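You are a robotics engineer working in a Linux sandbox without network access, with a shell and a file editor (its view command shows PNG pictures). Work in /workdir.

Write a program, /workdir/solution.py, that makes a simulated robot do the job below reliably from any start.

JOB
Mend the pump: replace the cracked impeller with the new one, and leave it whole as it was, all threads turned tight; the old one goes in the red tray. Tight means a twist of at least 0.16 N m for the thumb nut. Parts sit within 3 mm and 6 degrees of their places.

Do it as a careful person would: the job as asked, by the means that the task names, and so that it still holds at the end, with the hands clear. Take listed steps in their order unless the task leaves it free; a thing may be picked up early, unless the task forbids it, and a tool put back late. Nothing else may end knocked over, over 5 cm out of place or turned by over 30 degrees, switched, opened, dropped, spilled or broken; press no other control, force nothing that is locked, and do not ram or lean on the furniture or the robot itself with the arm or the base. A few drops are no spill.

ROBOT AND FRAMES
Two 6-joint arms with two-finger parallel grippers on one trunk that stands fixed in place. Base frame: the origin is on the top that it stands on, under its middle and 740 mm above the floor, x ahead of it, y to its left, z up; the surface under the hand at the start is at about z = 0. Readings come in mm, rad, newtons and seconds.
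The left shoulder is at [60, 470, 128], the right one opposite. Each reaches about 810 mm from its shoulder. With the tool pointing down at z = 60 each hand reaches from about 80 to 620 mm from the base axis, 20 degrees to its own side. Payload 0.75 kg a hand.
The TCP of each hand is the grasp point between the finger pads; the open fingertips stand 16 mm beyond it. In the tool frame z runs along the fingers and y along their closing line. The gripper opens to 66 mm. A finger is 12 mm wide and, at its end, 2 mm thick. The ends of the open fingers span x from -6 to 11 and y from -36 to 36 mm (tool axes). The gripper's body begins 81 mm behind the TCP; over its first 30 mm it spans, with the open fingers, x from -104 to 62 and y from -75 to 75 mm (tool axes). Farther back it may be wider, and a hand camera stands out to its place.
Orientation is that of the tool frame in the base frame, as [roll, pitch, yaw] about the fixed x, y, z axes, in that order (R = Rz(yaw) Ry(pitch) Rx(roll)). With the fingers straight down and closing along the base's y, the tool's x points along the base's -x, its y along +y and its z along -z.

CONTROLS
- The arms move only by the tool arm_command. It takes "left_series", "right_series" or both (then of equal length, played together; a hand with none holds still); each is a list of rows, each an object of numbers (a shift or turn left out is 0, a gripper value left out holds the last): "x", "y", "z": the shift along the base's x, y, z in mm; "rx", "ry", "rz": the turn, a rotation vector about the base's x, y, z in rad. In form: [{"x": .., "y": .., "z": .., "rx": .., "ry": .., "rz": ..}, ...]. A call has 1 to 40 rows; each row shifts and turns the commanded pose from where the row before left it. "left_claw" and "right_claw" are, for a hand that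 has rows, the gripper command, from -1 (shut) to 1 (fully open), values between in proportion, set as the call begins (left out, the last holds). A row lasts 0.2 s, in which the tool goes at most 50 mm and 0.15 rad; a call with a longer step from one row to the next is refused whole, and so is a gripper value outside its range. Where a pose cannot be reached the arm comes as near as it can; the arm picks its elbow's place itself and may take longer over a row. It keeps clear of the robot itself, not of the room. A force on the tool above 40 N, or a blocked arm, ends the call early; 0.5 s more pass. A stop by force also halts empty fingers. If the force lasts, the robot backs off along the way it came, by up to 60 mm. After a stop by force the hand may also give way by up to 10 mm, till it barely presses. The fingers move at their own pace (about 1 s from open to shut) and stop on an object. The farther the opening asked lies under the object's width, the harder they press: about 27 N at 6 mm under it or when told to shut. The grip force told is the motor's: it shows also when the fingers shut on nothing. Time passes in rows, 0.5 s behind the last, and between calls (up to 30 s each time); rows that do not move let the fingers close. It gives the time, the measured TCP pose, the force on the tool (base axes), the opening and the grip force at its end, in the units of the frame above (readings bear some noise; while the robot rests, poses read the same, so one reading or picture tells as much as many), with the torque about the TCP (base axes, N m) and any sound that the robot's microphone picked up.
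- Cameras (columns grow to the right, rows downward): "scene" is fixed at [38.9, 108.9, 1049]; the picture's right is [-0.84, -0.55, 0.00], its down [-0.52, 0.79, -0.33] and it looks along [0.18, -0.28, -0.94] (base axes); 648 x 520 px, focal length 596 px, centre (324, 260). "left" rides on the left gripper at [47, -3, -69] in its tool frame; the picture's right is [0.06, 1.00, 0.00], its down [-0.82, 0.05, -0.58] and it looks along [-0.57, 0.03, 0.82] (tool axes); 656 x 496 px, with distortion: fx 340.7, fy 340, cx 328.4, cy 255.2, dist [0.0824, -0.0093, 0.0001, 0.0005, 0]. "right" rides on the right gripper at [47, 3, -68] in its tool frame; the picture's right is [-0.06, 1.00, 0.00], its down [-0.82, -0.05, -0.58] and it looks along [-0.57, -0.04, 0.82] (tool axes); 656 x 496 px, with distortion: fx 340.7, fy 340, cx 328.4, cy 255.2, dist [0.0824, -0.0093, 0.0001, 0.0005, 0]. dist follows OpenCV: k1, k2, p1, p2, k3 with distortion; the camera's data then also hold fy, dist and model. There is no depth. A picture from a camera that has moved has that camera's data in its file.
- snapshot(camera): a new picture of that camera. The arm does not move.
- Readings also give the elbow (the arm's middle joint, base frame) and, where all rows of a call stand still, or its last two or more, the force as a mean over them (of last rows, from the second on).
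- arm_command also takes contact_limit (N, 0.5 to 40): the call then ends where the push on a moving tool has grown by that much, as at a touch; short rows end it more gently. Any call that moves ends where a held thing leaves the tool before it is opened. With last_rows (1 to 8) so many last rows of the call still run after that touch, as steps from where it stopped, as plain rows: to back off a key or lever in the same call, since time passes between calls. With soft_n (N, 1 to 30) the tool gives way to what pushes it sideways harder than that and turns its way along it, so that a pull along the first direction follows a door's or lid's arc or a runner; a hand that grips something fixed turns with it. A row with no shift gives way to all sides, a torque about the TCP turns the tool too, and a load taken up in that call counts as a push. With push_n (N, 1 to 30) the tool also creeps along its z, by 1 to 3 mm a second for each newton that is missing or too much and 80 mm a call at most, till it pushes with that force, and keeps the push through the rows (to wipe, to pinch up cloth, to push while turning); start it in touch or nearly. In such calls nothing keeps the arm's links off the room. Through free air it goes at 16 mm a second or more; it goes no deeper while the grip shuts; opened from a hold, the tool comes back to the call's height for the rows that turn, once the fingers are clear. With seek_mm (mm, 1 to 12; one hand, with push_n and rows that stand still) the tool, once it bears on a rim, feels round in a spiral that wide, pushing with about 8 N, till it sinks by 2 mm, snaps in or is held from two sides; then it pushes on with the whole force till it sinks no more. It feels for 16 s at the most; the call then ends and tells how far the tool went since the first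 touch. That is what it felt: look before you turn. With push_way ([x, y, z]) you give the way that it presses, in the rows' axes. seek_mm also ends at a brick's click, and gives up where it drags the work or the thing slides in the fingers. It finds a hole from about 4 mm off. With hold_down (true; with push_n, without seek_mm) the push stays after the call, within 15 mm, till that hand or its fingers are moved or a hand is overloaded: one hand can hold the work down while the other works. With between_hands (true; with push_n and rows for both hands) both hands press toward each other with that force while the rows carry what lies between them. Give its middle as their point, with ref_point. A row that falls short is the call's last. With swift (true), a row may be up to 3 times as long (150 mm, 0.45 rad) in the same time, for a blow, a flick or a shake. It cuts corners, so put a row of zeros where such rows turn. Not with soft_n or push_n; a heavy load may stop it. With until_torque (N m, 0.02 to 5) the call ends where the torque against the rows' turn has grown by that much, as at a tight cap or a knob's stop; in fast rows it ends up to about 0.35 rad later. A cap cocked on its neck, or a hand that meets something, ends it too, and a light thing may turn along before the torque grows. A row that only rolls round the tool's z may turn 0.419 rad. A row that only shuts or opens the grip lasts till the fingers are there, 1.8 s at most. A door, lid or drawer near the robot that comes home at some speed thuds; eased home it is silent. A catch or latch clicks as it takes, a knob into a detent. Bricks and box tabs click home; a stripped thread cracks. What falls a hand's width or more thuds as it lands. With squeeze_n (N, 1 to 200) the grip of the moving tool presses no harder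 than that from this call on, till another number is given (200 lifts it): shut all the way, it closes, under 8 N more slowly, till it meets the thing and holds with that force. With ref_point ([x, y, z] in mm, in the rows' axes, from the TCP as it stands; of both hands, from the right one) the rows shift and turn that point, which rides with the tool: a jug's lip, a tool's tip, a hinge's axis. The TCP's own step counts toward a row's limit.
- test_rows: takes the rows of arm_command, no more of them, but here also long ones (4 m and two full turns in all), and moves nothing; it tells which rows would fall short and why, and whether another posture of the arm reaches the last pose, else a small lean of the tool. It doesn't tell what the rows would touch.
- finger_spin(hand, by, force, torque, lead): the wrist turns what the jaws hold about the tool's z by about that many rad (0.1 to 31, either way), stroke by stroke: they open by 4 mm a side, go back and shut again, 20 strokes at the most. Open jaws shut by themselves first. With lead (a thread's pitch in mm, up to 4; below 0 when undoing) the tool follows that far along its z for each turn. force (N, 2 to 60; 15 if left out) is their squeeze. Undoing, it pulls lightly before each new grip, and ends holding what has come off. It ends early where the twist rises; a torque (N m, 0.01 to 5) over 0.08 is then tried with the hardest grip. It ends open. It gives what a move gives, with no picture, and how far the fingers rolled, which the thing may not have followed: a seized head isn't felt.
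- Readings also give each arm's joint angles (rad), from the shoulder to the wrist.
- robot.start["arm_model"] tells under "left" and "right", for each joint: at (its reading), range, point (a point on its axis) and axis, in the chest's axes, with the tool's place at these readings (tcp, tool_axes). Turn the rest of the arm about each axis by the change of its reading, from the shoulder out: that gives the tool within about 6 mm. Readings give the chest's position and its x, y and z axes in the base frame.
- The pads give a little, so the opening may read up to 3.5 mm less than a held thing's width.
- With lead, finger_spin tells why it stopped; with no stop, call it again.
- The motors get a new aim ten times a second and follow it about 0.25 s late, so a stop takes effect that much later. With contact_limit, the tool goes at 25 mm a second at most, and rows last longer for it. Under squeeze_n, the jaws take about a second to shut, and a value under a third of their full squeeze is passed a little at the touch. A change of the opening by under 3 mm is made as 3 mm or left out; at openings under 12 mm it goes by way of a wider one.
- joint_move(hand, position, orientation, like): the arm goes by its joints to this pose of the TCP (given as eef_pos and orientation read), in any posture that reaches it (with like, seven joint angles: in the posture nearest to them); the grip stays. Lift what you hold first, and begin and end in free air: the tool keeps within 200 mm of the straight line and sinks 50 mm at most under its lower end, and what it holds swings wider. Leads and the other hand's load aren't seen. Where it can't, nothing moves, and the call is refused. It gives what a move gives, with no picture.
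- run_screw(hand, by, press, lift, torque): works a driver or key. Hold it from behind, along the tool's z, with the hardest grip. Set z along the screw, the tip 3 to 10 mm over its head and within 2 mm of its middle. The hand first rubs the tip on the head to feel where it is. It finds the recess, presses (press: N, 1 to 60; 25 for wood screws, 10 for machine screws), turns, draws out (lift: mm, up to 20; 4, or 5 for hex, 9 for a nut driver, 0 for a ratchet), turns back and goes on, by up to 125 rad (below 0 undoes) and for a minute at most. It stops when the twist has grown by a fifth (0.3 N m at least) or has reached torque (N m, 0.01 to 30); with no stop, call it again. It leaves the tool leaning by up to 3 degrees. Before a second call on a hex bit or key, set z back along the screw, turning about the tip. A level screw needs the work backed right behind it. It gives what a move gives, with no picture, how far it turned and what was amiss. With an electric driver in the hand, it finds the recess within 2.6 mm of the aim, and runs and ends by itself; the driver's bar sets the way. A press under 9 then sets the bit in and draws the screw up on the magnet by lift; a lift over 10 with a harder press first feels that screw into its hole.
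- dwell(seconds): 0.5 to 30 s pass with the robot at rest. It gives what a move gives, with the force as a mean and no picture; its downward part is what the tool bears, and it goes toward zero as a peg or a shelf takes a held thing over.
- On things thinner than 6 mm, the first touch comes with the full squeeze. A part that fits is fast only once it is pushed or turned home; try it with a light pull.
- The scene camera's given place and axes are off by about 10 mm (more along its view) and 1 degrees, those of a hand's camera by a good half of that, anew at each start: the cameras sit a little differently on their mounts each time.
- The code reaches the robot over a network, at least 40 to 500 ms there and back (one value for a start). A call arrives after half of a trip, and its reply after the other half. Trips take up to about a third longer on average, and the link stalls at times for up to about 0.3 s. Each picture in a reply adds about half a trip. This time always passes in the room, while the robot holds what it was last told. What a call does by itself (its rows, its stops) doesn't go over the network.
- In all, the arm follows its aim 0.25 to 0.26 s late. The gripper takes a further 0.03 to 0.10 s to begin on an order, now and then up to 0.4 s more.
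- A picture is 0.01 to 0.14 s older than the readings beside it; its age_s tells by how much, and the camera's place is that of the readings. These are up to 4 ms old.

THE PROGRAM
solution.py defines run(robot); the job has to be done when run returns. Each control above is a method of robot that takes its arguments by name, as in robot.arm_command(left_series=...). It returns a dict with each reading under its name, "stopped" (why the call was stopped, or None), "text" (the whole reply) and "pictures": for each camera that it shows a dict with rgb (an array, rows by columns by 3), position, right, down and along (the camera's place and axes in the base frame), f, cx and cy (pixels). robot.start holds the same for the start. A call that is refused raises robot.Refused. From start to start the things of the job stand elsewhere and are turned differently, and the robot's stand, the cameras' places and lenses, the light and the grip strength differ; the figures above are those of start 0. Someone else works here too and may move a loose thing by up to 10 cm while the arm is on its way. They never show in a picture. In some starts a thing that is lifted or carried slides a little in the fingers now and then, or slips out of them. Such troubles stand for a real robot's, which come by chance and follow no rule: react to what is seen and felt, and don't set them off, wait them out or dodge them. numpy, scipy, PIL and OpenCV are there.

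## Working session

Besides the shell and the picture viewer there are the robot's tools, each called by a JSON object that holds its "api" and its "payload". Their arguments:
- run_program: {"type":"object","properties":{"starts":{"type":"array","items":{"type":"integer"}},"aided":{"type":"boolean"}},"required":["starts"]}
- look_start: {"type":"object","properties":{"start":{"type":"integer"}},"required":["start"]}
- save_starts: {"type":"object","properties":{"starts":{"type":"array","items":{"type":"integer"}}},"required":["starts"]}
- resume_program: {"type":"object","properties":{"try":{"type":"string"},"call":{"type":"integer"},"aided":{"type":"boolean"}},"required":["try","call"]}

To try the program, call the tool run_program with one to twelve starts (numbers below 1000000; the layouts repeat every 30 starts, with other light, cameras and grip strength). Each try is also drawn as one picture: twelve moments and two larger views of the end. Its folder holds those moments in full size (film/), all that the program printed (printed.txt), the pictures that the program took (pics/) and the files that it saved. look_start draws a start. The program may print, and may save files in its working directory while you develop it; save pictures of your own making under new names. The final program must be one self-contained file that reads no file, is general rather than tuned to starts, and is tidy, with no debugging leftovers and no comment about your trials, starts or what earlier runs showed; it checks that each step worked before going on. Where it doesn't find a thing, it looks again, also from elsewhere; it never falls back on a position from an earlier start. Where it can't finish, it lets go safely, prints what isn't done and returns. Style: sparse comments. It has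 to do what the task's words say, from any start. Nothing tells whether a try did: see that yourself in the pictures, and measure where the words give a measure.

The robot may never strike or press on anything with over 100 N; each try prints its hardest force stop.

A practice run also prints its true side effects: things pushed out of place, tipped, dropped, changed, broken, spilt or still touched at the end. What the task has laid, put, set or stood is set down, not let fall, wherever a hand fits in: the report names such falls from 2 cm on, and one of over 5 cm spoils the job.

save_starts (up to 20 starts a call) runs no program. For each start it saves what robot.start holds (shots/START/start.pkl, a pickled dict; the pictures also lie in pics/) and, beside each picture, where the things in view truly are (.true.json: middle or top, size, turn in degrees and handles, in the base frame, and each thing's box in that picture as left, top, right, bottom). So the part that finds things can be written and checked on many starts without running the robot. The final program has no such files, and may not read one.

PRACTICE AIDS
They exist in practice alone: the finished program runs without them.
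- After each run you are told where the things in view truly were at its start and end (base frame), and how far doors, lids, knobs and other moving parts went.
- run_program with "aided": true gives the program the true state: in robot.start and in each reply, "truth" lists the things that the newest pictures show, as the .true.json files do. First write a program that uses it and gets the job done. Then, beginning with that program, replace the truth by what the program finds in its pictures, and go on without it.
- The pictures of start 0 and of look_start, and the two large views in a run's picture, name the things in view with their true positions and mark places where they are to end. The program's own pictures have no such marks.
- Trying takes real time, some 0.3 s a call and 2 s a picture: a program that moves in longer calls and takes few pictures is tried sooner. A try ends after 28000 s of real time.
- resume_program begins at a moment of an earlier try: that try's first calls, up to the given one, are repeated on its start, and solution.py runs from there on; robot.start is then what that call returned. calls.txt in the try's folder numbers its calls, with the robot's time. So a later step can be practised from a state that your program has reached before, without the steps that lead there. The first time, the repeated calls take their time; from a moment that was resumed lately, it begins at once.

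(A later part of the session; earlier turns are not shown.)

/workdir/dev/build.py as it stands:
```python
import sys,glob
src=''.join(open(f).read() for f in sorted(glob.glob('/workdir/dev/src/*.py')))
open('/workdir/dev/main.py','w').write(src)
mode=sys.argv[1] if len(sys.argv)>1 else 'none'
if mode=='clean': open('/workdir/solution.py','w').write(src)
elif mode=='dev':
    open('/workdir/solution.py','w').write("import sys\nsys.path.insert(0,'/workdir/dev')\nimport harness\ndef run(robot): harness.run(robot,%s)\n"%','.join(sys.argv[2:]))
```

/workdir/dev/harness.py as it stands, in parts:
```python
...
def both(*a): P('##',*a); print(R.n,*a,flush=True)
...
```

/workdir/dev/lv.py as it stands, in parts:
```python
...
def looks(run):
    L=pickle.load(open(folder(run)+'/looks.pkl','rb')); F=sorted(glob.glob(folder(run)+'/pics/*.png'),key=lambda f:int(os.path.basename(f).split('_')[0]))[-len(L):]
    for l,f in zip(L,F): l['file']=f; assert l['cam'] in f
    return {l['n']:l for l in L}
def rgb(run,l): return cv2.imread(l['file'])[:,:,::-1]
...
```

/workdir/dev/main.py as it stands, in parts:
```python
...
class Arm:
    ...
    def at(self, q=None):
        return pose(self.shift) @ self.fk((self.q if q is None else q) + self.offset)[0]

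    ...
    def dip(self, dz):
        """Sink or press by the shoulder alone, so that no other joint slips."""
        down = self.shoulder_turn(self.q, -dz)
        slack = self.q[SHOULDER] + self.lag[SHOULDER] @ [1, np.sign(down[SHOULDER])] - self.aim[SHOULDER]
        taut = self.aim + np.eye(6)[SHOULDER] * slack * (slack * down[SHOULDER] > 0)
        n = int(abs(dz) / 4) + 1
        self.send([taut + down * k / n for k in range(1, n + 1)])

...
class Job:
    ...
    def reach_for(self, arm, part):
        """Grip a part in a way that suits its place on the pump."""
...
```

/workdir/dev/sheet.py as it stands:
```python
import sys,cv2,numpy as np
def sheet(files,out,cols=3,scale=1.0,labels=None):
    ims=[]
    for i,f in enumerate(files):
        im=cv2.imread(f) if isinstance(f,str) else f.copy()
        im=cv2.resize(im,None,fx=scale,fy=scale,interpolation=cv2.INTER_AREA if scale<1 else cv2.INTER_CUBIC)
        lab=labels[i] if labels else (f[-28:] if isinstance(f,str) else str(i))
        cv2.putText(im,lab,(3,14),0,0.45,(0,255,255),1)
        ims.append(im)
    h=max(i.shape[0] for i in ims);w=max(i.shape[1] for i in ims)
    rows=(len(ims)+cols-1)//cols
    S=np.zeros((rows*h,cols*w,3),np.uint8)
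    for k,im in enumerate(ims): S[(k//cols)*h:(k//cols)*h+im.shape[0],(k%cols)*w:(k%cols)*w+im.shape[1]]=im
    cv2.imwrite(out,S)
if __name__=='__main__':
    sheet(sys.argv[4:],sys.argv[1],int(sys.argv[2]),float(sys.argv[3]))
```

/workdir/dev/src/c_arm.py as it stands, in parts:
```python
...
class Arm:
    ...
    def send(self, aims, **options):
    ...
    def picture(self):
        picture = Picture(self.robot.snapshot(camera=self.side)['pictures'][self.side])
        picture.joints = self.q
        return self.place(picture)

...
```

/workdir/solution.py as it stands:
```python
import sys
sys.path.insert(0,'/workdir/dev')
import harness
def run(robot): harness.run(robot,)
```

{"api": "run_program", "payload": {"starts": [60,61,64,65,66,67,68,69,71,12,73,74], "aided": true}}

```text
start 60: the program ran to its end; ended at 708 s after 477 calls; force stops 0; side effects: none; picture: runs/024_start60/film.png
truly, at the start (base frame, mm): drain pump middle [171.0, -21.0, 49.0], turned -135.0 degrees; new impeller middle [246.0, 227.0, 20.0], turned 174.0 degrees; pump cover middle [167.0, -17.0, 100.0], turned -135.0 degrees; thumb nut middle [204.0, 19.0, 93.0], turned -135.0 degrees; thumb nut middle [131.0, -54.0, 93.0], turned -135.0 degrees; red tray top [219.0, -236.0, 4.0], turned -61.0 degrees; red tray middle [219.0, -236.0, 7.0], turned -61.0 degrees; spares tray middle [246.0, 227.0, 7.0], turned -96.0 degrees; small red t-shirt middle [446.0, 204.0, 11.0], its own corners (two of the hem, then the upper outer ends) [[555.0, 231.0, 12.0], [555.0, 157.0, 8.0], [476.0, 138.0, 9.0], [474.0, 269.0, 11.0]], the middle of its top edge [558.0, 209.0, 8.0], 27% lying open; pump leaflet middle [602.0, -228.0, 133.0], turned -88.0 degrees
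truly, at the end (base frame, mm): drain pump middle [170.0, -20.0, 49.0], turned -136.0 degrees; pump cover middle [166.0, -17.0, 100.0], turned -135.0 degrees; shaft cap middle [167.0, -16.0, 96.0], turned -132.0 degrees; thumb nut middle [204.0, 20.0, 93.0], turned 83.0 degrees; thumb nut middle [129.0, -52.0, 93.0], turned 120.0 degrees; cracked impeller middle [249.0, -229.0, 20.0], turned -153.0 degrees; red tray top [219.0, -236.0, 4.0], turned -61.0 degrees; red tray middle [219.0, -236.0, 7.0], turned -61.0 degrees; spares tray middle [246.0, 227.0, 7.0], turned -96.0 degrees; small red t-shirt middle [446.0, 204.0, 11.0], its own corners (two of the hem, then the upper outer ends) [[555.0, 231.0, 12.0], [555.0, 157.0, 8.0], [476.0, 138.0, 9.0], [474.0, 269.0, 11.0]], the middle of its top edge [558.0, 209.0, 8.0], 27% lying open
206 Trouble: the new impeller is not on its seat.
477 end; real 1103 s, pictures 111 todo 0

start 61: the program ran to its end; ended at 830 s after 434 calls; force stops 0; side effects: none; picture: runs/024_start61/film.png
truly, at the start (base frame, mm): drain pump middle [138.0, 18.0, 49.0], turned -83.0 degrees; new impeller middle [67.0, 267.0, 20.0], turned -170.0 degrees; pump cover middle [133.0, 17.0, 100.0], turned -83.0 degrees; thumb nut middle [127.0, 69.0, 93.0], turned -83.0 degrees; thumb nut middle [139.0, -35.0, 93.0], turned -83.0 degrees; red tray top [92.0, -146.0, 4.0], turned -87.0 degrees; pump leaflet middle [450.0, -120.0, 133.0], turned -90.0 degrees; small red t-shirt middle [296.0, 254.0, 11.0], its own corners (two of the hem, then the upper outer ends) [[405.0, 281.0, 12.0], [405.0, 207.0, 8.0], [326.0, 188.0, 9.0], [324.0, 319.0, 11.0]], the middle of its top edge [408.0, 259.0, 8.0], 27% lying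 open; red tray middle [92.0, -146.0, 7.0], turned -87.0 degrees; spares tray middle [67.0, 267.0, 7.0], turned -80.0 degrees
truly, at the end (base frame, mm): drain pump middle [144.0, 21.0, 49.0], turned -81.0 degrees; pump cover middle [138.0, 20.0, 100.0], turned -81.0 degrees; thumb nut middle [130.0, 71.0, 93.0], turned 125.0 degrees; thumb nut middle [147.0, -31.0, 93.0], turned 174.0 degrees; cracked impeller middle [92.0, -149.0, 20.0], turned -75.0 degrees; red tray top [92.0, -146.0, 4.0], turned -87.0 degrees; small red t-shirt middle [296.0, 254.0, 11.0], its own corners (two of the hem, then the upper outer ends) [[405.0, 281.0, 12.0], [405.0, 207.0, 8.0], [326.0, 188.0, 9.0], [324.0, 319.0, 11.0]], the middle of its top edge [408.0, 259.0, 8.0], 27% lying open; spares tray middle [67.0, 267.0, 7.0], turned -80.0 degrees; red tray middle [92.0, -146.0, 7.0], turned -87.0 degrees; pump leaflet middle [450.0, -120.0, 133.0], turned -90.0 degrees
434 end; real 1211 s, pictures 102 todo 0

start 64: the program ran to its end; ended at 141 s after 71 calls; force stops 0; side effects: none; picture: runs/024_start64/film.png
truly, at the start (base frame, mm): drain pump middle [152.0, 55.0, 49.0], turned -96.0 degrees; new impeller middle [209.0, 290.0, 20.0], turned -167.0 degrees; pump cover middle [147.0, 55.0, 100.0], turned -96.0 degrees; shaft cap middle [147.0, 55.0, 96.0], turned -96.0 degrees; thumb nut middle [153.0, 107.0, 93.0], turned -96.0 degrees; thumb nut middle [141.0, 4.0, 93.0], turned -96.0 degrees; red tray top [234.0, -198.0, 4.0], turned -84.0 degrees; pump leaflet middle [550.0, -120.0, 133.0], turned -90.0 degrees; red tray middle [234.0, -198.0, 7.0], turned -84.0 degrees; small red t-shirt middle [396.0, 254.0, 11.0], its own corners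 (two of the hem, then the upper outer ends) [[505.0, 281.0, 12.0], [505.0, 207.0, 8.0], [426.0, 188.0, 9.0], [424.0, 319.0, 11.0]], the middle of its top edge [508.0, 259.0, 8.0], 27% lying open; spares tray middle [209.0, 290.0, 7.0], turned -77.0 degrees
truly, at the end (base frame, mm): drain pump middle [152.0, 54.0, 49.0], turned -96.0 degrees; new impeller middle [209.0, 290.0, 20.0], turned -167.0 degrees; pump cover middle [146.0, 55.0, 100.0], turned -96.0 degrees; shaft cap middle [146.0, 55.0, 96.0], turned -96.0 degrees; thumb nut middle [86.0, 199.0, 16.0], turned 176.0 degrees; thumb nut middle [141.0, 3.0, 93.0], turned -96.0 degrees; red tray top [234.0, -198.0, 4.0], turned -84.0 degrees; spares tray middle [209.0, 290.0, 7.0], turned -77.0 degrees; red tray middle [234.0, -198.0, 7.0], turned -84.0 degrees; small red t-shirt middle [396.0, 254.0, 11.0], its own corners (two of the hem, then the upper outer ends) [[505.0, 281.0, 12.0], [505.0, 207.0, 8.0], [426.0, 188.0, 9.0], [424.0, 319.0, 11.0]], the middle of its top edge [508.0, 259.0, 8.0], 27% lying open
71 Trouble: the right hand cannot reach [ 225. -400.  249.].
71 Trouble: the right hand cannot reach [ 225. -400.  249.].
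71 Trouble: the right hand cannot reach [ 225. -400.  249.].
71 Trouble: the right hand cannot reach [ 225. -400.  249.].
71 Trouble: the right hand cannot reach [ 225. -400.  249.].
71 Trouble: the right hand cannot reach [ 225. -400.  249.].
71 Stopped: could not take off the thumb nut. Not done: take off the thumb nut, take off the cover, take off the shaft cap, discard the cracked impeller, fit the new impeller, fit the shaft cap, fit the cover, fit the thumb nut, fit the thumb nut
71 end; real 189 s, pictures 21 todo 9

start 65: the program ran to its end; ended at 639 s after 417 calls; force stops 0; side effects: none; picture: runs/024_start65/film.png
truly, at the start (base frame, mm): drain pump middle [254.0, 71.0, 49.0], turned -87.0 degrees; new impeller middle [239.0, 336.0, 20.0], turned 180.0 degrees; pump cover middle [249.0, 71.0, 100.0], turned -87.0 degrees; shaft cap middle [249.0, 71.0, 96.0], turned -87.0 degrees; thumb nut middle [246.0, 123.0, 93.0], turned -87.0 degrees; thumb nut middle [251.0, 19.0, 93.0], turned -87.0 degrees; red tray top [271.0, -223.0, 4.0], turned -102.0 degrees; red tray middle [271.0, -223.0, 7.0], turned -102.0 degrees; small red t-shirt middle [446.0, 254.0, 11.0], its own corners (two of the hem, then the upper outer ends) [[555.0, 281.0, 12.0], [555.0, 207.0, 8.0], [476.0, 188.0, 9.0], [474.0, 319.0, 11.0]], the middle of its top edge [558.0, 259.0, 8.0], 27% lying open; pump leaflet middle [604.0, -101.0, 133.0], turned -89.0 degrees; spares tray middle [239.0, 336.0, 7.0], turned -90.0 degrees
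truly, at the end (base frame, mm): drain pump middle [243.0, 68.0, 49.0], turned -80.0 degrees; new impeller middle [238.0, 67.0, 73.0], turned 151.0 degrees; pump cover middle [238.0, 68.0, 100.0], turned -79.0 degrees; shaft cap middle [238.0, 67.0, 96.0], turned -87.0 degrees; thumb nut middle [169.0, 241.0, 13.0], turned -123.0 degrees; thumb nut middle [99.0, 134.0, 16.0], turned 136.0 degrees; cracked impeller middle [272.0, -222.0, 20.0], turned -109.0 degrees; red tray top [271.0, -222.0, 4.0], turned -102.0 degrees; spares tray middle [239.0, 336.0, 7.0], turned -90.0 degrees; red tray middle [271.0, -222.0, 7.0], turned -102.0 degrees; small red t-shirt middle [446.0, 254.0, 11.0], its own corners (two of the hem, then the upper outer ends) [[555.0, 281.0, 12.0], [555.0, 207.0, 8.0], [476.0, 188.0, 9.0], [474.0, 319.0, 11.0]], the middle of its top edge [558.0, 259.0, 8.0], 27% lying open
323 Trouble: the pump has moved under the hand.
341 Trouble: the fingers lost the thumb nut.
358 Trouble: the fingers lost the thumb nut.
376 Trouble: the fingers lost the thumb nut.
394 Trouble: the fingers lost the thumb nut.
413 Trouble: the fingers lost the thumb nut.
413 Stopped: could not fit the thumb nut. Not done: fit the thumb nut, fit the thumb nut
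417 end; real 949 s, pictures 106 todo 2

start 66: the program ran to its end; ended at 761 s after 420 calls; force stops 0; side effects: none; picture: runs/024_start66/film.png
truly, at the start (base frame, mm): drain pump middle [125.0, 38.0, 49.0], turned -73.0 degrees; new impeller middle [178.0, 293.0, 20.0], turned -144.0 degrees; pump cover middle [120.0, 37.0, 100.0], turned -73.0 degrees; shaft cap middle [120.0, 37.0, 96.0], turned -73.0 degrees; thumb nut middle [104.0, 86.0, 93.0], turned -73.0 degrees; thumb nut middle [135.0, -13.0, 93.0], turned -73.0 degrees; red tray top [235.0, -200.0, 4.0], turned -90.0 degrees; pump leaflet middle [553.0, -128.0, 133.0], turned -90.0 degrees; red tray middle [235.0, -200.0, 7.0], turned -90.0 degrees; small red t-shirt middle [396.0, 254.0, 11.0], its own corners (two of the hem, then the upper outer ends) [[505.0, 281.0, 12.0], [505.0, 207.0, 8.0], [426.0, 188.0, 9.0], [424.0, 319.0, 11.0]], the middle of its top edge [508.0, 259.0, 8.0], 27% lying open; spares tray middle [178.0, 293.0, 7.0], turned -54.0 degrees
truly, at the end (base frame, mm): drain pump middle [123.0, 42.0, 49.0], turned -78.0 degrees; pump cover middle [119.0, 41.0, 100.0], turned -78.0 degrees; shaft cap middle [118.0, 41.0, 96.0], turned -104.0 degrees; thumb nut middle [107.0, 91.0, 93.0], turned -174.0 degrees; thumb nut middle [129.0, -10.0, 93.0], turned 180.0 degrees; cracked impeller middle [232.0, -204.0, 20.0], turned -104.0 degrees; red tray top [235.0, -200.0, 4.0], turned -90.0 degrees; spares tray middle [178.0, 293.0, 7.0], turned -54.0 degrees; red tray middle [235.0, -200.0, 7.0], turned -90.0 degrees; small red t-shirt middle [396.0, 254.0, 11.0], its own corners (two of the hem, then the upper outer ends) [[505.0, 281.0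, 12.0], [505.0, 207.0, 8.0], [426.0, 188.0, 9.0], [424.0, 319.0, 11.0]], the middle of its top edge [508.0, 259.0, 8.0], 27% lying open
420 end; real 1131 s, pictures 100 todo 0

start 67: the program ran to its end; ended at 927 s after 488 calls; force stops 0; side effects: none; picture: runs/024_start67/film.png
truly, at the start (base frame, mm): drain pump middle [151.0, 42.0, 49.0], turned -30.0 degrees; new impeller middle [167.0, 230.0, 20.0], turned 175.0 degrees; pump cover middle [149.0, 38.0, 100.0], turned -30.0 degrees; shaft cap middle [149.0, 38.0, 96.0], turned -30.0 degrees; thumb nut middle [104.0, 64.0, 93.0], turned -30.0 degrees; thumb nut middle [194.0, 12.0, 93.0], turned -30.0 degrees; red tray top [184.0, -260.0, 4.0], turned -72.0 degrees; small red t-shirt middle [396.0, 204.0, 11.0], its own corners (two of the hem, then the upper outer ends) [[505.0, 231.0, 12.0], [505.0, 157.0, 8.0], [426.0, 138.0, 9.0], [424.0, 269.0, 11.0]], the middle of its top edge [508.0, 209.0, 8.0], 27% lying open; pump leaflet middle [550.0, -170.0, 133.0], turned -90.0 degrees; spares tray middle [167.0, 230.0, 7.0], turned -95.0 degrees; red tray middle [184.0, -260.0, 7.0], turned -72.0 degrees
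truly, at the end (base frame, mm): drain pump middle [153.0, 40.0, 49.0], turned -28.0 degrees; pump cover middle [151.0, 36.0, 100.0], turned -28.0 degrees; shaft cap middle [151.0, 36.0, 96.0], turned -25.0 degrees; thumb nut middle [105.0, 60.0, 93.0], turned 16.0 degrees; thumb nut middle [197.0, 12.0, 93.0], turned -134.0 degrees; cracked impeller middle [182.0, -260.0, 20.0], turned -53.0 degrees; red tray top [184.0, -260.0, 4.0], turned -72.0 degrees; red tray middle [184.0, -260.0, 7.0], turned -72.0 degrees; spares tray middle [167.0, 230.0, 7.0], turned -95.0 degrees; small red t-shirt middle [396.0, 204.0, 11.0], its own corners (two of the hem, then the upper outer ends) [[505.0, 231.0, 12.0], [505.0, 157.0, 8.0], [426.0, 138.0, 9.0], [424.0, 269.0, 11.0]], the middle of its top edge [508.0, 209.0, 8.0], 27% lying open; pump leaflet middle [550.0, -170.0, 133.0], turned -90.0 degrees
488 end; real 1422 s, pictures 113 todo 0

start 68: the program ran to its end; ended at 396 s after 232 calls; force stops 0; side effects: none; picture: runs/024_start68/film.png
truly, at the start (base frame, mm): drain pump middle [249.0, 13.0, 49.0], turned -89.0 degrees; new impeller middle [188.0, 334.0, 20.0], turned 160.0 degrees; pump cover middle [243.0, 12.0, 100.0], turned -89.0 degrees; thumb nut middle [242.0, 64.0, 93.0], turned -89.0 degrees; thumb nut middle [245.0, -40.0, 93.0], turned -89.0 degrees; red tray top [213.0, -183.0, 4.0], turned -88.0 degrees; pump leaflet middle [551.0, -129.0, 133.0], turned -90.0 degrees; red tray middle [213.0, -183.0, 7.0], turned -88.0 degrees; small red t-shirt middle [396.0, 254.0, 11.0], its own corners (two of the hem, then the upper outer ends) [[505.0, 281.0, 12.0], [505.0, 207.0, 8.0], [426.0, 188.0, 9.0], [424.0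, 319.0, 11.0]], the middle of its top edge [508.0, 259.0, 8.0], 27% lying open; spares tray middle [188.0, 334.0, 7.0], turned -110.0 degrees
truly, at the end (base frame, mm): drain pump middle [236.0, 22.0, 49.0], turned -89.0 degrees; new impeller middle [188.0, 334.0, 20.0], turned 160.0 degrees; pump cover middle [238.0, 183.0, 28.0], turned -81.0 degrees; shaft cap middle [231.0, 21.0, 96.0], turned -91.0 degrees; thumb nut middle [153.0, 139.0, 16.0], turned -174.0 degrees; thumb nut middle [345.0, -99.0, 16.0], turned 179.0 degrees; cracked impeller middle [231.0, 22.0, 73.0], turned -89.0 degrees; red tray top [213.0, -183.0, 4.0], turned -88.0 degrees; spares tray middle [188.0, 334.0, 7.0], turned -110.0 degrees; red tray middle [213.0, -183.0, 7.0], turned -88.0 degrees; small red t-shirt middle [396.0, 254.0, 11.0], its own corners (two of the hem, then the upper outer ends) [[505.0, 281.0, 12.0], [505.0, 207.0, 8.0], [426.0, 188.0, 9.0], [424.0, 319.0, 11.0]], the middle of its top edge [508.0, 259.0, 8.0], 27% lying open
141 Trouble: the pump comes up with the shaft cap.
158 Trouble: the pump comes up with the shaft cap.
175 Trouble: the pump comes up with the shaft cap.
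192 Trouble: the pump comes up with the shaft cap.
211 Trouble: the pump comes up with the shaft cap.
228 Trouble: the pump comes up with the shaft cap.
228 Stopped: could not take off the shaft cap. Not done: take off the shaft cap, discard the cracked impeller, fit the new impeller, fit the shaft cap, fit the cover, fit the thumb nut, fit the thumb nut
232 end; real 538 s, pictures 55 todo 7

start 69: the program ran to its end; ended at 675 s after 446 calls; force stops 0; side effects: none; picture: runs/024_start69/film.png
truly, at the start (base frame, mm): drain pump middle [141.0, -64.0, 49.0], turned -95.0 degrees; new impeller middle [119.0, 205.0, 20.0], turned 176.0 degrees; pump cover middle [136.0, -63.0, 100.0], turned -95.0 degrees; thumb nut middle [140.0, -11.0, 93.0], turned -95.0 degrees; thumb nut middle [132.0, -115.0, 93.0], turned -95.0 degrees; red tray top [141.0, -269.0, 4.0], turned -85.0 degrees; pump leaflet middle [502.0, -188.0, 133.0], turned -89.0 degrees; small red t-shirt middle [346.0, 204.0, 11.0], its own corners (two of the hem, then the upper outer ends) [[455.0, 231.0, 12.0], [455.0, 157.0, 8.0], [376.0, 138.0, 9.0], [374.0, 269.0, 11.0]], the middle of its top edge [458.0, 209.0, 8.0], 27% lying open; red tray middle [141.0, -269.0, 7.0], turned -85.0 degrees
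truly, at the end (base frame, mm): drain pump middle [142.0, -66.0, 49.0], turned -92.0 degrees; new impeller middle [137.0, -66.0, 73.0], turned 171.0 degrees; pump cover middle [136.0, -66.0, 100.0], turned -92.0 degrees; thumb nut middle [138.0, -14.0, 93.0], turned 120.0 degrees; thumb nut middle [135.0, -118.0, 93.0], turned 135.0 degrees; cracked impeller middle [140.0, -269.0, 20.0], turned -103.0 degrees; red tray top [142.0, -269.0, 4.0], turned -85.0 degrees; red tray middle [142.0, -269.0, 7.0], turned -85.0 degrees; spares tray middle [119.0, 205.0, 7.0], turned -94.0 degrees; small red t-shirt middle [346.0, 204.0, 11.0], its own corners (two of the hem, then the upper outer ends) [[455.0, 231.0, 12.0], [455.0, 157.0, 8.0], [376.0, 138.0, 9.0], [374.0, 269.0, 11.0]], the middle of its top edge [458.0, 209.0, 8.0], 27% lying open; pump leaflet middle [502.0, -188.0, 133.0], turned -89.0 degrees
446 end; real 1072 s, pictures 105 todo 0

start 71: the program ran to its end; ended at 742 s after 439 calls; force stops 0; side effects: none; picture: runs/024_start71/film.png
truly, at the start (base frame, mm): drain pump middle [224.0, 85.0, 49.0], turned -77.0 degrees; new impeller middle [203.0, 274.0, 20.0], turned -155.0 degrees; pump cover middle [219.0, 84.0, 100.0], turned -77.0 degrees; thumb nut middle [207.0, 135.0, 93.0], turned -77.0 degrees; thumb nut middle [230.0, 33.0, 93.0], turned -77.0 degrees; red tray top [204.0, -211.0, 4.0], turned -65.0 degrees; pump leaflet middle [551.0, -151.0, 133.0], turned -89.0 degrees; red tray middle [204.0, -211.0, 7.0], turned -65.0 degrees; spares tray middle [203.0, 274.0, 7.0], turned -65.0 degrees; small red t-shirt middle [396.0, 254.0, 11.0], its own corners (two of the hem, then the upper outer ends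) [[505.0, 281.0, 12.0], [505.0, 207.0, 8.0], [426.0, 188.0, 9.0], [424.0, 319.0, 11.0]], the middle of its top edge [508.0, 259.0, 8.0], 27% lying open
truly, at the end (base frame, mm): drain pump middle [226.0, 84.0, 49.0], turned -70.0 degrees; pump cover middle [222.0, 82.0, 100.0], turned -70.0 degrees; shaft cap middle [221.0, 82.0, 96.0], turned -75.0 degrees; thumb nut middle [203.0, 131.0, 93.0], turned 165.0 degrees; thumb nut middle [239.0, 34.0, 93.0], turned 176.0 degrees; cracked impeller middle [203.0, -215.0, 20.0], turned -74.0 degrees; red tray top [204.0, -211.0, 4.0], turned -65.0 degrees; spares tray middle [203.0, 274.0, 7.0], turned -65.0 degrees; red tray middle [204.0, -211.0, 7.0], turned -65.0 degrees; small red t-shirt middle [396.0, 254.0, 11.0], its own corners (two of the hem, then the upper outer ends) [[505.0, 281.0, 12.0], [505.0, 207.0, 8.0], [426.0, 188.0, 9.0], [424.0, 319.0, 11.0]], the middle of its top edge [508.0, 259.0, 8.0], 27% lying open; pump leaflet middle [551.0, -151.0, 133.0], turned -89.0 degrees
210 Trouble: the new impeller is not on its seat.
439 end; real 1193 s, pictures 111 todo 0

start 12: the program ran to its end; ended at 679 s after 426 calls; force stops 0; side effects: none; picture: runs/024_start12/film.png
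truly, at the start (base frame, mm): drain pump middle [167.0, 105.0, 49.0], turned -96.0 degrees; new impeller middle [211.0, 328.0, 20.0], turned 180.0 degrees; pump cover middle [161.0, 105.0, 100.0], turned -96.0 degrees; thumb nut middle [167.0, 157.0, 93.0], turned -96.0 degrees; thumb nut middle [156.0, 54.0, 93.0], turned -96.0 degrees; red tray top [167.0, -157.0, 4.0], turned -85.0 degrees; small red t-shirt middle [396.0, 254.0, 11.0], its own corners (two of the hem, then the upper outer ends) [[505.0, 281.0, 12.0], [505.0, 207.0, 8.0], [426.0, 188.0, 9.0], [424.0, 319.0, 11.0]], the middle of its top edge [508.0, 259.0, 8.0], 27% lying open; spares tray middle [211.0, 328.0, 7.0], turned -90.0 degrees; pump leaflet middle [550.0, -120.0, 133.0], turned -90.0 degrees; red tray middle [167.0, -157.0, 7.0], turned -85.0 degrees
truly, at the end (base frame, mm): drain pump middle [162.0, 101.0, 49.0], turned -93.0 degrees; pump cover middle [156.0, 102.0, 100.0], turned -93.0 degrees; shaft cap middle [156.0, 101.0, 96.0], turned -73.0 degrees; thumb nut middle [159.0, 153.0, 93.0], turned 160.0 degrees; thumb nut middle [154.0, 49.0, 93.0], turned 161.0 degrees; cracked impeller middle [166.0, -159.0, 20.0], turned -103.0 degrees; red tray top [168.0, -157.0, 4.0], turned -85.0 degrees; spares tray middle [211.0, 328.0, 7.0], turned -90.0 degrees; small red t-shirt middle [396.0, 254.0, 11.0], its own corners (two of the hem, then the upper outer ends) [[505.0, 281.0, 12.0], [505.0, 207.0, 8.0], [426.0, 188.0, 9.0], [424.0, 319.0, 11.0]], the middle of its top edge [508.0, 259.0, 8.0], 27% lying open; red tray middle [168.0, -157.0, 7.0], turned -85.0 degrees
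426 end; real 1038 s, pictures 103 todo 0

start 73: the program ran to its end; ended at 956 s after 477 calls; force stops 0; side effects: none; picture: runs/024_start73/film.png
truly, at the start (base frame, mm): drain pump middle [168.0, 13.0, 49.0], turned -112.0 degrees; new impeller middle [88.0, 237.0, 20.0], turned -164.0 degrees; pump cover middle [163.0, 15.0, 100.0], turned -112.0 degrees; thumb nut middle [182.0, 64.0, 93.0], turned -112.0 degrees; thumb nut middle [144.0, -33.0, 93.0], turned -112.0 degrees; red tray top [74.0, -190.0, 4.0], turned -68.0 degrees; small red t-shirt middle [296.0, 204.0, 11.0], its own corners (two of the hem, then the upper outer ends) [[405.0, 231.0, 12.0], [405.0, 157.0, 8.0], [326.0, 138.0, 9.0], [324.0, 269.0, 11.0]], the middle of its top edge [408.0, 209.0, 8.0], 27% lying open; pump leaflet middle [454.0, -166.0, 133.0], turned -89.0 degrees; spares tray middle [88.0, 237.0, 7.0], turned -74.0 degrees; red tray middle [74.0, -190.0, 7.0], turned -68.0 degrees
truly, at the end (base frame, mm): drain pump middle [170.0, 14.0, 49.0], turned -111.0 degrees; pump cover middle [166.0, 16.0, 100.0], turned -112.0 degrees; thumb nut middle [184.0, 65.0, 93.0], turned 100.0 degrees; thumb nut middle [146.0, -32.0, 93.0], turned 131.0 degrees; cracked impeller middle [71.0, -190.0, 20.0], turned -101.0 degrees; red tray top [74.0, -190.0, 4.0], turned -68.0 degrees; small red t-shirt middle [296.0, 204.0, 11.0], its own corners (two of the hem, then the upper outer ends) [[405.0, 231.0, 12.0], [405.0, 157.0, 8.0], [326.0, 138.0, 9.0], [324.0, 269.0, 11.0]], the middle of its top edge [408.0, 209.0, 8.0], 27% lying open; spares tray middle [88.0, 237.0, 7.0], turned -74.0 degrees; pump leaflet middle [454.0, -166.0, 133.0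], turned -89.0 degrees; red tray middle [74.0, -190.0, 7.0], turned -68.0 degrees
379 Trouble: the thumb nut is not where it was.
477 end; real 1442 s, pictures 110 todo 0

start 74: the program ran to its end; ended at 713 s after 465 calls; force stops 0; side effects: none; picture: runs/024_start74/film.png
truly, at the start (base frame, mm): drain pump middle [230.0, -26.0, 49.0], turned -126.0 degrees; new impeller middle [211.0, 255.0, 20.0], turned -167.0 degrees; pump cover middle [226.0, -23.0, 100.0], turned -126.0 degrees; thumb nut middle [256.0, 19.0, 93.0], turned -126.0 degrees; thumb nut middle [196.0, -65.0, 93.0], turned -126.0 degrees; red tray top [191.0, -265.0, 4.0], turned -101.0 degrees; small red t-shirt middle [396.0, 204.0, 11.0], its own corners (two of the hem, then the upper outer ends) [[505.0, 231.0, 12.0], [505.0, 157.0, 8.0], [426.0, 138.0, 9.0], [424.0, 269.0, 11.0]], the middle of its top edge [508.0, 209.0, 8.0], 27% lying open; red tray middle [191.0, -265.0, 7.0], turned -101.0 degrees; pump leaflet middle [550.0, -170.0, 133.0], turned -90.0 degrees; spares tray middle [211.0, 255.0, 7.0], turned -77.0 degrees
truly, at the end (base frame, mm): drain pump middle [230.0, -28.0, 49.0], turned -128.0 degrees; pump cover middle [226.0, -24.0, 100.0], turned -128.0 degrees; shaft cap middle [226.0, -25.0, 96.0], turned -132.0 degrees; thumb nut middle [258.0, 16.0, 93.0], turned 129.0 degrees; thumb nut middle [194.0, -66.0, 93.0], turned 149.0 degrees; cracked impeller middle [189.0, -266.0, 20.0], turned -138.0 degrees; red tray top [191.0, -265.0, 4.0], turned -101.0 degrees; spares tray middle [211.0, 255.0, 7.0], turned -77.0 degrees; red tray middle [191.0, -265.0, 7.0], turned -101.0 degrees; small red t-shirt middle [396.0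, 204.0, 11.0], its own corners (two of the hem, then the upper outer ends) [[505.0, 231.0, 12.0], [505.0, 157.0, 8.0], [426.0, 138.0, 9.0], [424.0, 269.0, 11.0]], the middle of its top edge [508.0, 209.0, 8.0], 27% lying open; pump leaflet middle [550.0, -170.0, 133.0], turned -90.0 degrees
465 end; real 1117 s, pictures 101 todo 0
```

```bash
cd /workdir; show(){ awk -v a=$2 -v b=$3 '$1>=a && $1<=b' runs/$1/log.txt | cut -c1-${4:-150}; echo; }; declare -f show > dev/sh.sh; show 024_start68 138 142; grep -E "tug|heard" runs/024_start*/log.txt | grep -v snap | sed 's/runs.024_start//; s/.log.txt//' | cut -c1-80; show 024_start65 296 326 175
```

```text
138  268 !! arm_command ['heard: snap']
138  268    tug 18.0 z 117.3 push -9.6 op 13.0
139  269    move [233.4   5.  107. ] err [ 1.  -1.3 -1.  -0.4 -0.3 -0.1] push -6.7
139  269   release
141  272 ## Trouble: the pump comes up with the shaft cap.
141  272   recover
141  272   back_off

12:136  265 !! arm_command ['heard: pop']
12:137  265    tug 18.0 z 125.9 push -1.2 op 13.6
60:137  259 !! arm_command ['heard: pop']
60:138  259    tug 18.0 z 120.1 push -2.6 op 13.6
61:150  334 !! arm_command ['heard: pop']
61:150  334    tug 18.0 z 122.4 push -2.2 op 13.9
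65:161  293 !! arm_command ['heard: pop']
65:161  293    tug 18.0 z 121.1 push -2.8 op 13.8
65:322  489 !! arm_command ['heard: thud']
66:144  304 !! arm_command ['heard: pop']
66:144  304    tug 18.0 z 124.3 push -1.8 op 14.0
67:164  358 !! arm_command ['heard: pop']
67:164  358    tug 18.0 z 121.8 push -2.2 op 13.8
68:136  266 !! arm_command ['heard: pop']
68:138  268    tug 18.0 z 117.3 push -9.6 op 13.0
68:155  290    tug 25.0 z 122.2 push -10.2 op 13.5
68:172  312    tug 32.0 z 126.9 push -10.4 op 13.5
68:189  335    tug 39.0 z 133.5 push -10.1 op 13.0
68:208  360    tug 46.0 z 137.7 push -9.7 op 13.0
68:225  384    tug 53.0 z 145.3 push -9.4 op 13.0
69:141  269 !! arm_command ['heard: pop']
69:141  269    tug 18.0 z 122.5 push -2.9 op 13.9
71:138  277 !! arm_command ['heard: pop']
71:138  277    tug 18.0 z 122.9 push -2.4 op 14.0
73:163  369 !! arm_command ['heard: pop']
73:163  369    tug 18.0 z 120.4 push -1.7 op 13.4
74:149  273 !! arm_command ['heard: pop']
74:149  273    tug 18.0 z 118.8 push -1.1 op 13.6
296  464    travel [220.7 115.5 150.1] err [-0.3 -0.5  1.7 -0.  -0.  -0.2] push 2.4
297  464    check_hold sc 0.67 hold [-1.2  0.2 33.4] tilt -0.5 op 25.4 thumb_n[230,121,130]/151/1 thumb_n[99,134,16]/136/0
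297  464    look l sc 0.74 [229.8  60.7   1.2] yaw -80.8 tilt 1.3 tcp [220.7 116.5 148.3] drain_p[243,68,49]/-80/0
298  466    move [220.  115.4 131.9] err [-0.6  0.   0.9 -0.4 -0.1 -0.1] push 1.0
299  466    check_hold sc 0.74 hold [-1.1  0.3 33.3] tilt -0.5 op 25.4 thumb_n[229,119,113]/150/1 thumb_n[99,134,16]/136/0
299  466    look l sc 0.73 [230.1  61.    1.6] yaw -80.9 tilt 2.2 tcp [220.5 115.8 130.9] drain_p[243,68,49]/-80/0
301  468    settle 2 [-0.5  0.9  0.5 -0.6  0.1 -0.1] -> [ 0.1  0.1  0.8 -0.5 -0.1  0.4]
302  468    check_hold sc 0.73 hold [-1.1  0.4 33.3] tilt -0.5 op 25.4 thumb_n[229,120,112]/150/1 thumb_n[99,134,16]/136/0
302  468    look l sc 0.72 [229.9  61.    1.6] yaw -80.9 tilt 2.5 tcp [220.  116.7 130.6] drain_p[243,68,49]/-80/0
303  470    dip 8.4 z 125.5 push 8.0 op 25.4
304  470    check_hold sc 0.72 hold [-1.1  0.4 33.4] tilt -0.7 op 25.4 thumb_n[229,121,107]/150/0 thumb_n[99,134,16]/136/0
304  470    look l sc 0.70 [230.   60.8   1.5] yaw -81.0 tilt 2.5 tcp [220.6 117.2 125.5] drain_p[243,68,49]/-80/0
305  471    move [219.9 117.8 134.2] err [ 0.   1.2  2.6 -0.3  0.1 -0.1] push -1.8
306  471    check_hold sc 0.70 hold [-1.5  0.4 33.9] tilt -0.9 op 25.4 thumb_n[229,120,114]/150/0 thumb_n[99,134,16]/136/0
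306  471    look l sc 0.70 [229.9  60.9   1.5] yaw -80.9 tilt 2.3 tcp [219.8 116.5 131.6] drain_p[243,68,49]/-80/0
307  473    dip 8.8 z 125.3 push 5.5 op 25.4
308  474    dip 3.0 z 125.3 push 10.5 op 25.4
309  474    check_hold sc 0.70 hold [-2.   0.5 34.9] tilt -1.2 op 25.4 thumb_n[228,120,108]/151/1 thumb_n[99,134,16]/136/0
309  474    look l sc 0.71 [230.1  61.    1.3] yaw -81.0 tilt 2.4 tcp [219.6 116.2 125.3] drain_p[243,68,49]/-80/0
310  475    move [219.4 119.  135.5] err [ 0.3  1.   2.4 -0.4 -0.1  0.2] push -0.2
311  475    check_hold sc 0.71 hold [-4.3  0.5 38.6] tilt -2.2 op 25.2 thumb_n[228,122,115]/150/1 thumb_n[99,134,16]/136/0
311  475    look l sc 0.70 [229.7  60.7   0.8] yaw -80.8 tilt 1.7 tcp [219.1 117.9 133.1] drain_p[243,68,49]/-80/0
314  479    settle 3 [-0.2 -0.3  3.4 -2.2 -1.  -0.1] -> [-0.4 -0.2  1.2 -0.3  0.1 -0. ]
315  479    check_hold sc 0.41 hold [-4.3  0.5 38.6] tilt -2.2 op 25.2 thumb_n[228,122,117]/150/3 thumb_n[99,134,16]/136/0
315  479    look l sc 0.69 [229.8  61.1   0.8] yaw -80.9 tilt 1.4 tcp [218.6 119.1 135.1] drain_p[243,68,49]/-80/0
316  480    dip 7.7 z 126.8 push 0.0 op 25.2
317  481    dip 3.0 z 125.3 push 3.1 op 25.2
318  482    dip 3.0 z 125.3 push 9.0 op 25.2
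319  482    check_hold sc 0.37 hold [-4.3  0.5 38.6] tilt -2.2 op 25.2 thumb_n[227,124,107]/150/1 thumb_n[99,134,16]/136/0
319  482    look l sc 0.65 [229.7  60.7   1.6] yaw -81.0 tilt 2.6 tcp [218.1 120.  125.3] drain_p[243,68,49]/-80/0
320  484    roll -2.80 at -2.78 twist 0.08 push 9.3 op 25.2
321  485   screw
322  489 !! arm_command ['heard: thud']
322  489    roll 2.80 at 2.79 twist -0.03 push -0.4 op 35.2
323  489    look l sc 0.70 [228.5  63.    0.6] yaw -80.7 tilt 0.4 tcp [219.5 120.9 125.1] drain_p[243,68,49]/-80/0
323  489    measure thumb nut sc 0.05 None believed 5.75 thumb_n[169,241,13]/-123/90 thumb_n[99,134,16]/136/0
323  489 ## Trouble: the pump has moved under the hand.
323  489   recover
323  489   back_off
325  492    move [219.1 121.6 160.5] err [ 0.1  0.5 -0.1 -0.2 -0.1 -0.2] push -2.5
325  492   find_pump
326  496    travel [209.4 109.2 250. ] err [ 0.3 -1.5 -0.8 -0.1 -0.  -0.3] push -4.0
```

```bash
cd /workdir; python dev/lv.py 24.65 2 1.3 302 311 ; . dev/sh.sh; show 024_start68 128 137 150
```

```text
128  255    move [233.7 175.7  99.9] err [-0.1  0.6 -1.3  0.3  0.3  0.1] push -1.7
129  255    match cover [232.8 176.4   1. ] yaw -82 sc 0.95 share 0.21 pump_co[238,183,28]/-81/0
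129  255 == take off shaft cap
129  255   approach
130  259    travel [233.1   5.4 151.4] err [ 0.7 -0.   1.4 -0.3  0.2 -0.3] push -1.7
131  259    look l sc 0.78 [234.3   5.1  -0.4] yaw -90.0 tilt 0.5 tcp [232.1   5.7 150. ] drain_p[249,12,49]/-89/0
131  259    measure shaft cap sc 0.81 0.71 believed 0.00 shaft_c[244,12,96]/-89/0
132  261    move [233.4   5.  132. ] err [ 0.8  0.7  1.7 -0.1 -0.   0. ] push 2.2
133  263    move [233.4   5.  108. ] err [ 0.4  0.1  0.8 -0.1 -0.1 -0.1] push 2.0
134  263    look l sc 0.73 [234.1   5.    0. ] yaw -89.9 tilt 0.3 tcp [232.9   5.1 107.3] drain_p[249,12,49]/-89/0
134  263    measure shaft cap sc 0.84 -0.5 believed 0.43 shaft_c[244,12,96]/-89/0
135  264   grip
136  266 !! arm_command ['heard: pop']
136  266   lift
137  267    dip -1.0 z 107.0 push -1.5 op 13.0
```

View /workdir/dev/a.png

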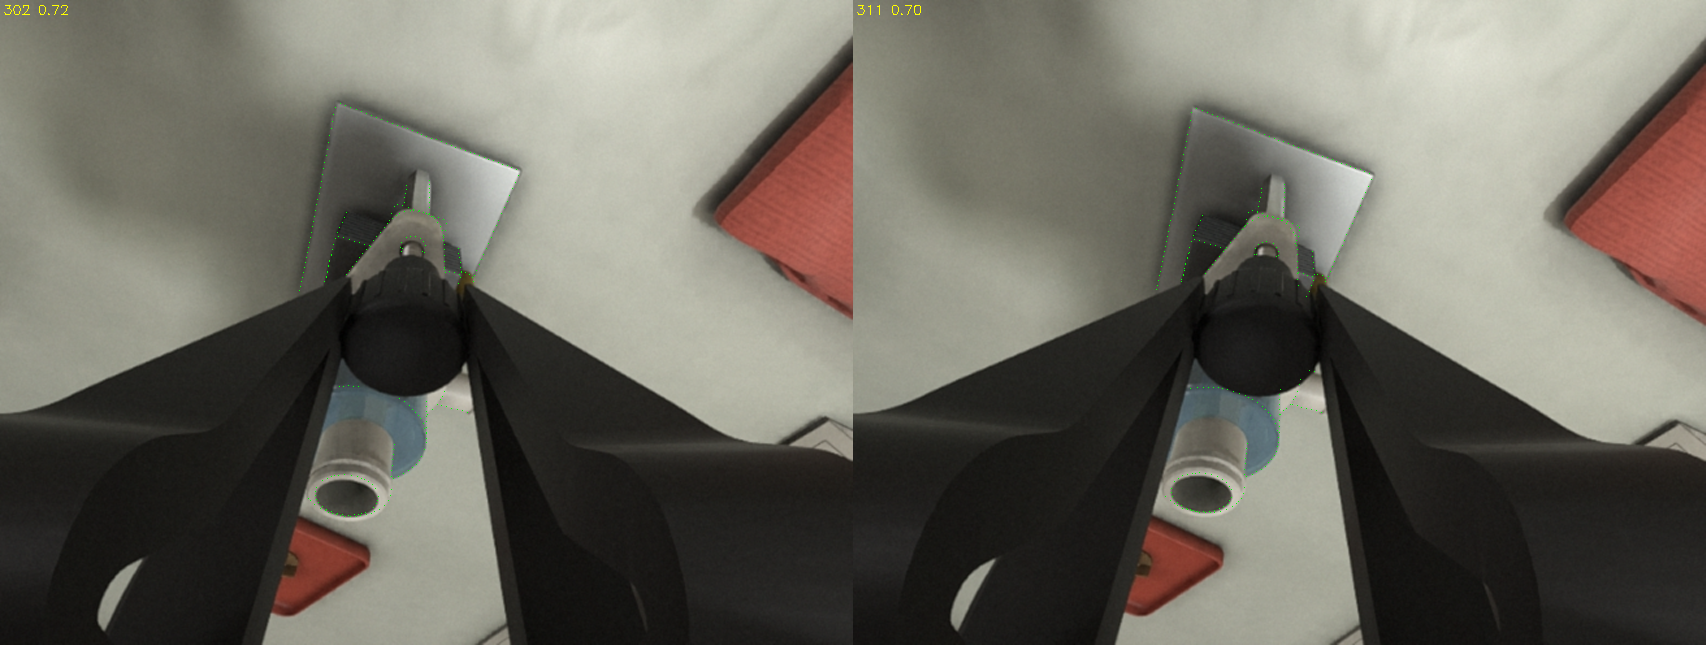

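```bash
cd /workdir; cat > dev/an20.py <<'E'
from lv import *
ims=[]
for run,n in (('24.65',302),('22.18',266),('22.18',405),('24.65',323),('24.65',295),('24.60',33)):
    L=looks(run); n=min(L,key=lambda k:abs(k-n)); im=rgb(run,L[n])
    c=im[150:330,225:405].astype(np.float32); c=np.clip(255*(c/200)**.5,0,255).astype(np.uint8)
    ims.append(cv2.resize(np.ascontiguousarray(c[:,:,::-1]),None,fx=2.8,fy=2.8,interpolation=cv2.INTER_CUBIC))
sheet(ims,'/workdir/dev/a.png',3,1,['']*6)
E
cd dev; python an20.py
```

```text
(no output)
```

View /workdir/dev/a.png

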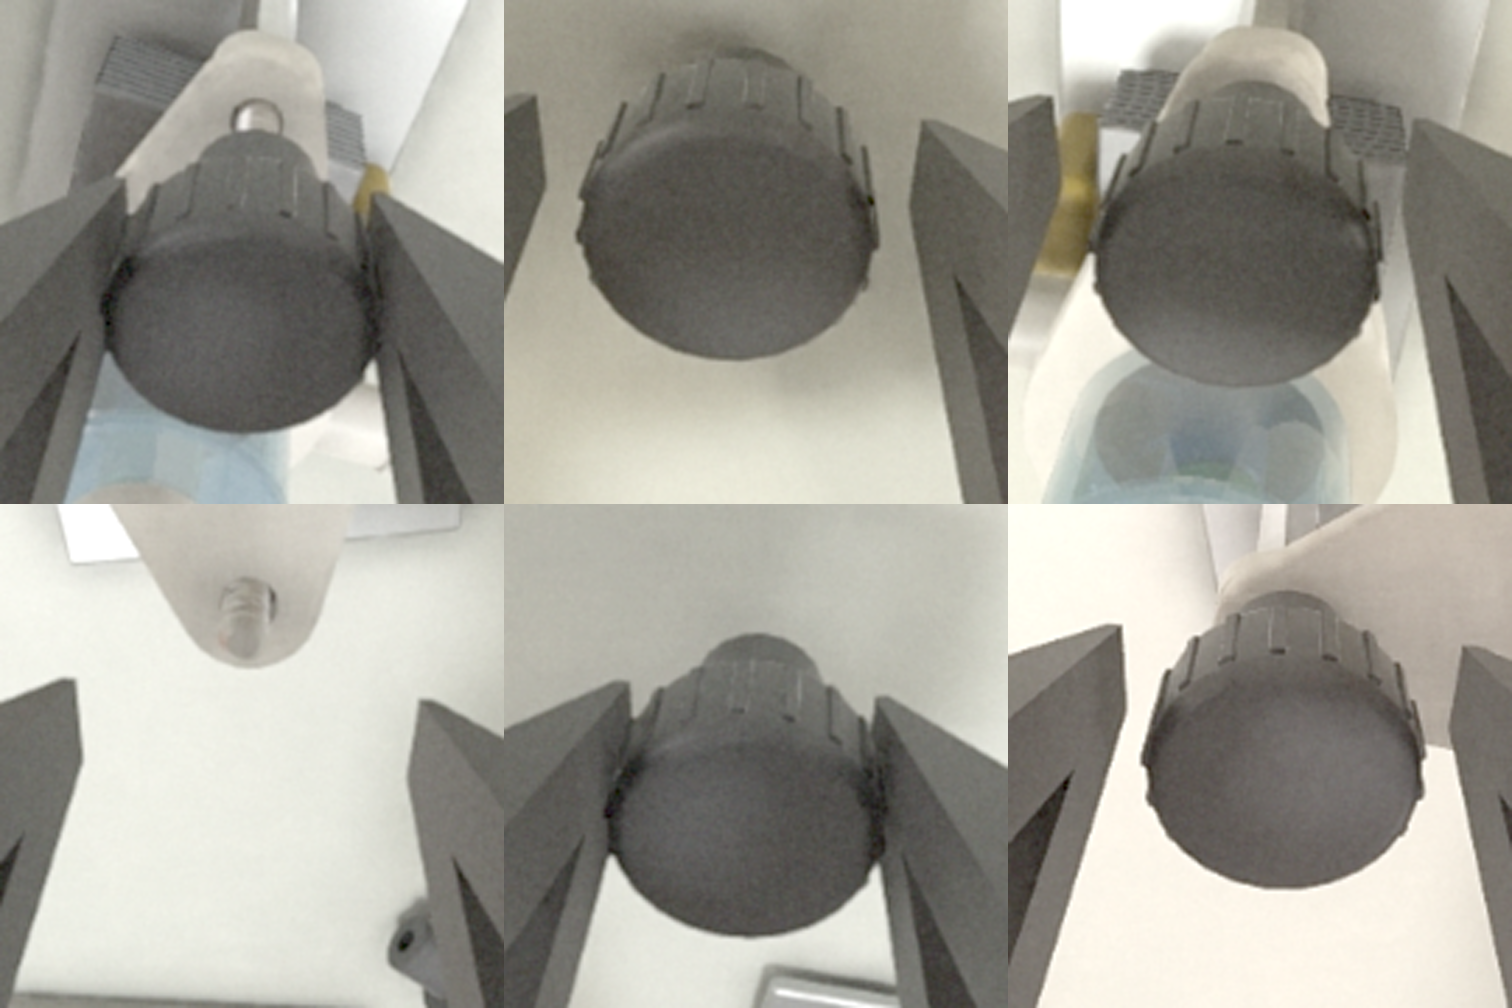

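```bash
cd /workdir; . dev/sh.sh; show 024_start12 135 137; show 024_start60 136 138; cat > dev/x1.py <<'E'
arm=job.arms[0]; cap=job.cap
def say(s):
    arm.picture(); both(s,'z %.1f push %.1f tw %.2f op %.1f'%(arm.at()[2,3],arm.push,arm.twist,arm.opening),tr('drain','cap'))
job.reach_for(arm,cap)
g=arm.at()
say('gripped')
def pull(f):
    for _ in range(8):
        if arm.push<-f or arm.at()[2,3]>g[2,3]+4: break
        arm.dip(-1.2)
pull(6); say('pulled')
def off(): return arm.at()[2,3]>g[2,3]+3.5 and arm.push>-5
a=arm.aim.copy()
for name,j,d in (('roll',5,.25),('wrist pitch',4,.06),('wrist yaw',3,.06),('base',0,.015)):
    if off(): break
    e=np.eye(6)[j]*d
    arm.send([a+e/2,a+e,a+e,a,a-e,a-e,a]); say(name)
E
python dev/build.py dev resume=\'024_start68\' n=129 script=\'x1.py\'
```

```text
135  264   lift
136  265 !! arm_command ['heard: pop']
136  265    dip -1.0 z 108.4 push -0.3 op 13.6
137  265    tug 18.0 z 125.9 push -1.2 op 13.6

136  258   lift
137  259 !! arm_command ['heard: pop']
137  259    dip -1.0 z 106.9 push -0.3 op 13.6
138  259    tug 18.0 z 120.1 push -2.6 op 13.6
```

{"api": "resume_program", "payload": {"try": "024_start68", "call": 129, "aided": true}}

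```text
start 68: the program ran to its end; ended at 271 s after 15 calls; force stops 0; side effects: pump clip is still touched; picture: runs/025_start68/film.png
truly, at the start (base frame, mm): drain pump middle [249.0, 13.0, 49.0], turned -89.0 degrees; new impeller middle [188.0, 334.0, 20.0], turned 160.0 degrees; pump cover middle [243.0, 12.0, 100.0], turned -89.0 degrees; thumb nut middle [242.0, 64.0, 93.0], turned -89.0 degrees; thumb nut middle [245.0, -40.0, 93.0], turned -89.0 degrees; red tray top [213.0, -183.0, 4.0], turned -88.0 degrees; pump leaflet middle [551.0, -129.0, 133.0], turned -90.0 degrees; red tray middle [213.0, -183.0, 7.0], turned -88.0 degrees; small red t-shirt middle [396.0, 254.0, 11.0], its own corners (two of the hem, then the upper outer ends) [[505.0, 281.0, 12.0], [505.0, 207.0, 8.0], [426.0, 188.0, 9.0], [424.0, 319.0, 11.0]], the middle of its top edge [508.0, 259.0, 8.0], 27% lying open; spares tray middle [188.0, 334.0, 7.0], turned -110.0 degrees
truly, at the end (base frame, mm): drain pump middle [249.0, 12.0, 49.0], turned -89.0 degrees; pump cover middle [238.0, 183.0, 28.0], turned -81.0 degrees; shaft cap middle [243.0, 12.0, 100.0], turned -90.0 degrees; thumb nut middle [153.0, 139.0, 16.0], turned -174.0 degrees; thumb nut middle [345.0, -99.0, 16.0], turned 179.0 degrees; cracked impeller middle [244.0, 12.0, 73.0], turned -89.0 degrees; red tray top [213.0, -183.0, 4.0], turned -88.0 degrees; red tray middle [213.0, -183.0, 7.0], turned -88.0 degrees; small red t-shirt middle [396.0, 254.0, 11.0], its own corners (two of the hem, then the upper outer ends) [[505.0, 281.0, 12.0], [505.0, 207.0, 8.0], [426.0, 188.0, 9.0], [424.0, 319.0, 11.0]], the middle of its top edge [508.0, 259.0, 8.0], 27% lying open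; pump leaflet middle [551.0, -129.0, 133.0], turned -90.0 degrees; spares tray middle [188.0, 334.0, 7.0], turned -110.0 degrees
137 gripped z 105.5 push -0.2 tw 0.02 op 13.0 drain_p[249,12,49]/-89/0 shaft_c[244,12,96]/-89/0
144 pulled z 109.8 push -1.9 tw 0.01 op 13.0 drain_p[249,12,49]/-89/0 shaft_c[243,12,100]/-90/0
144 end; real 20 s, pictures 4 todo 7
```

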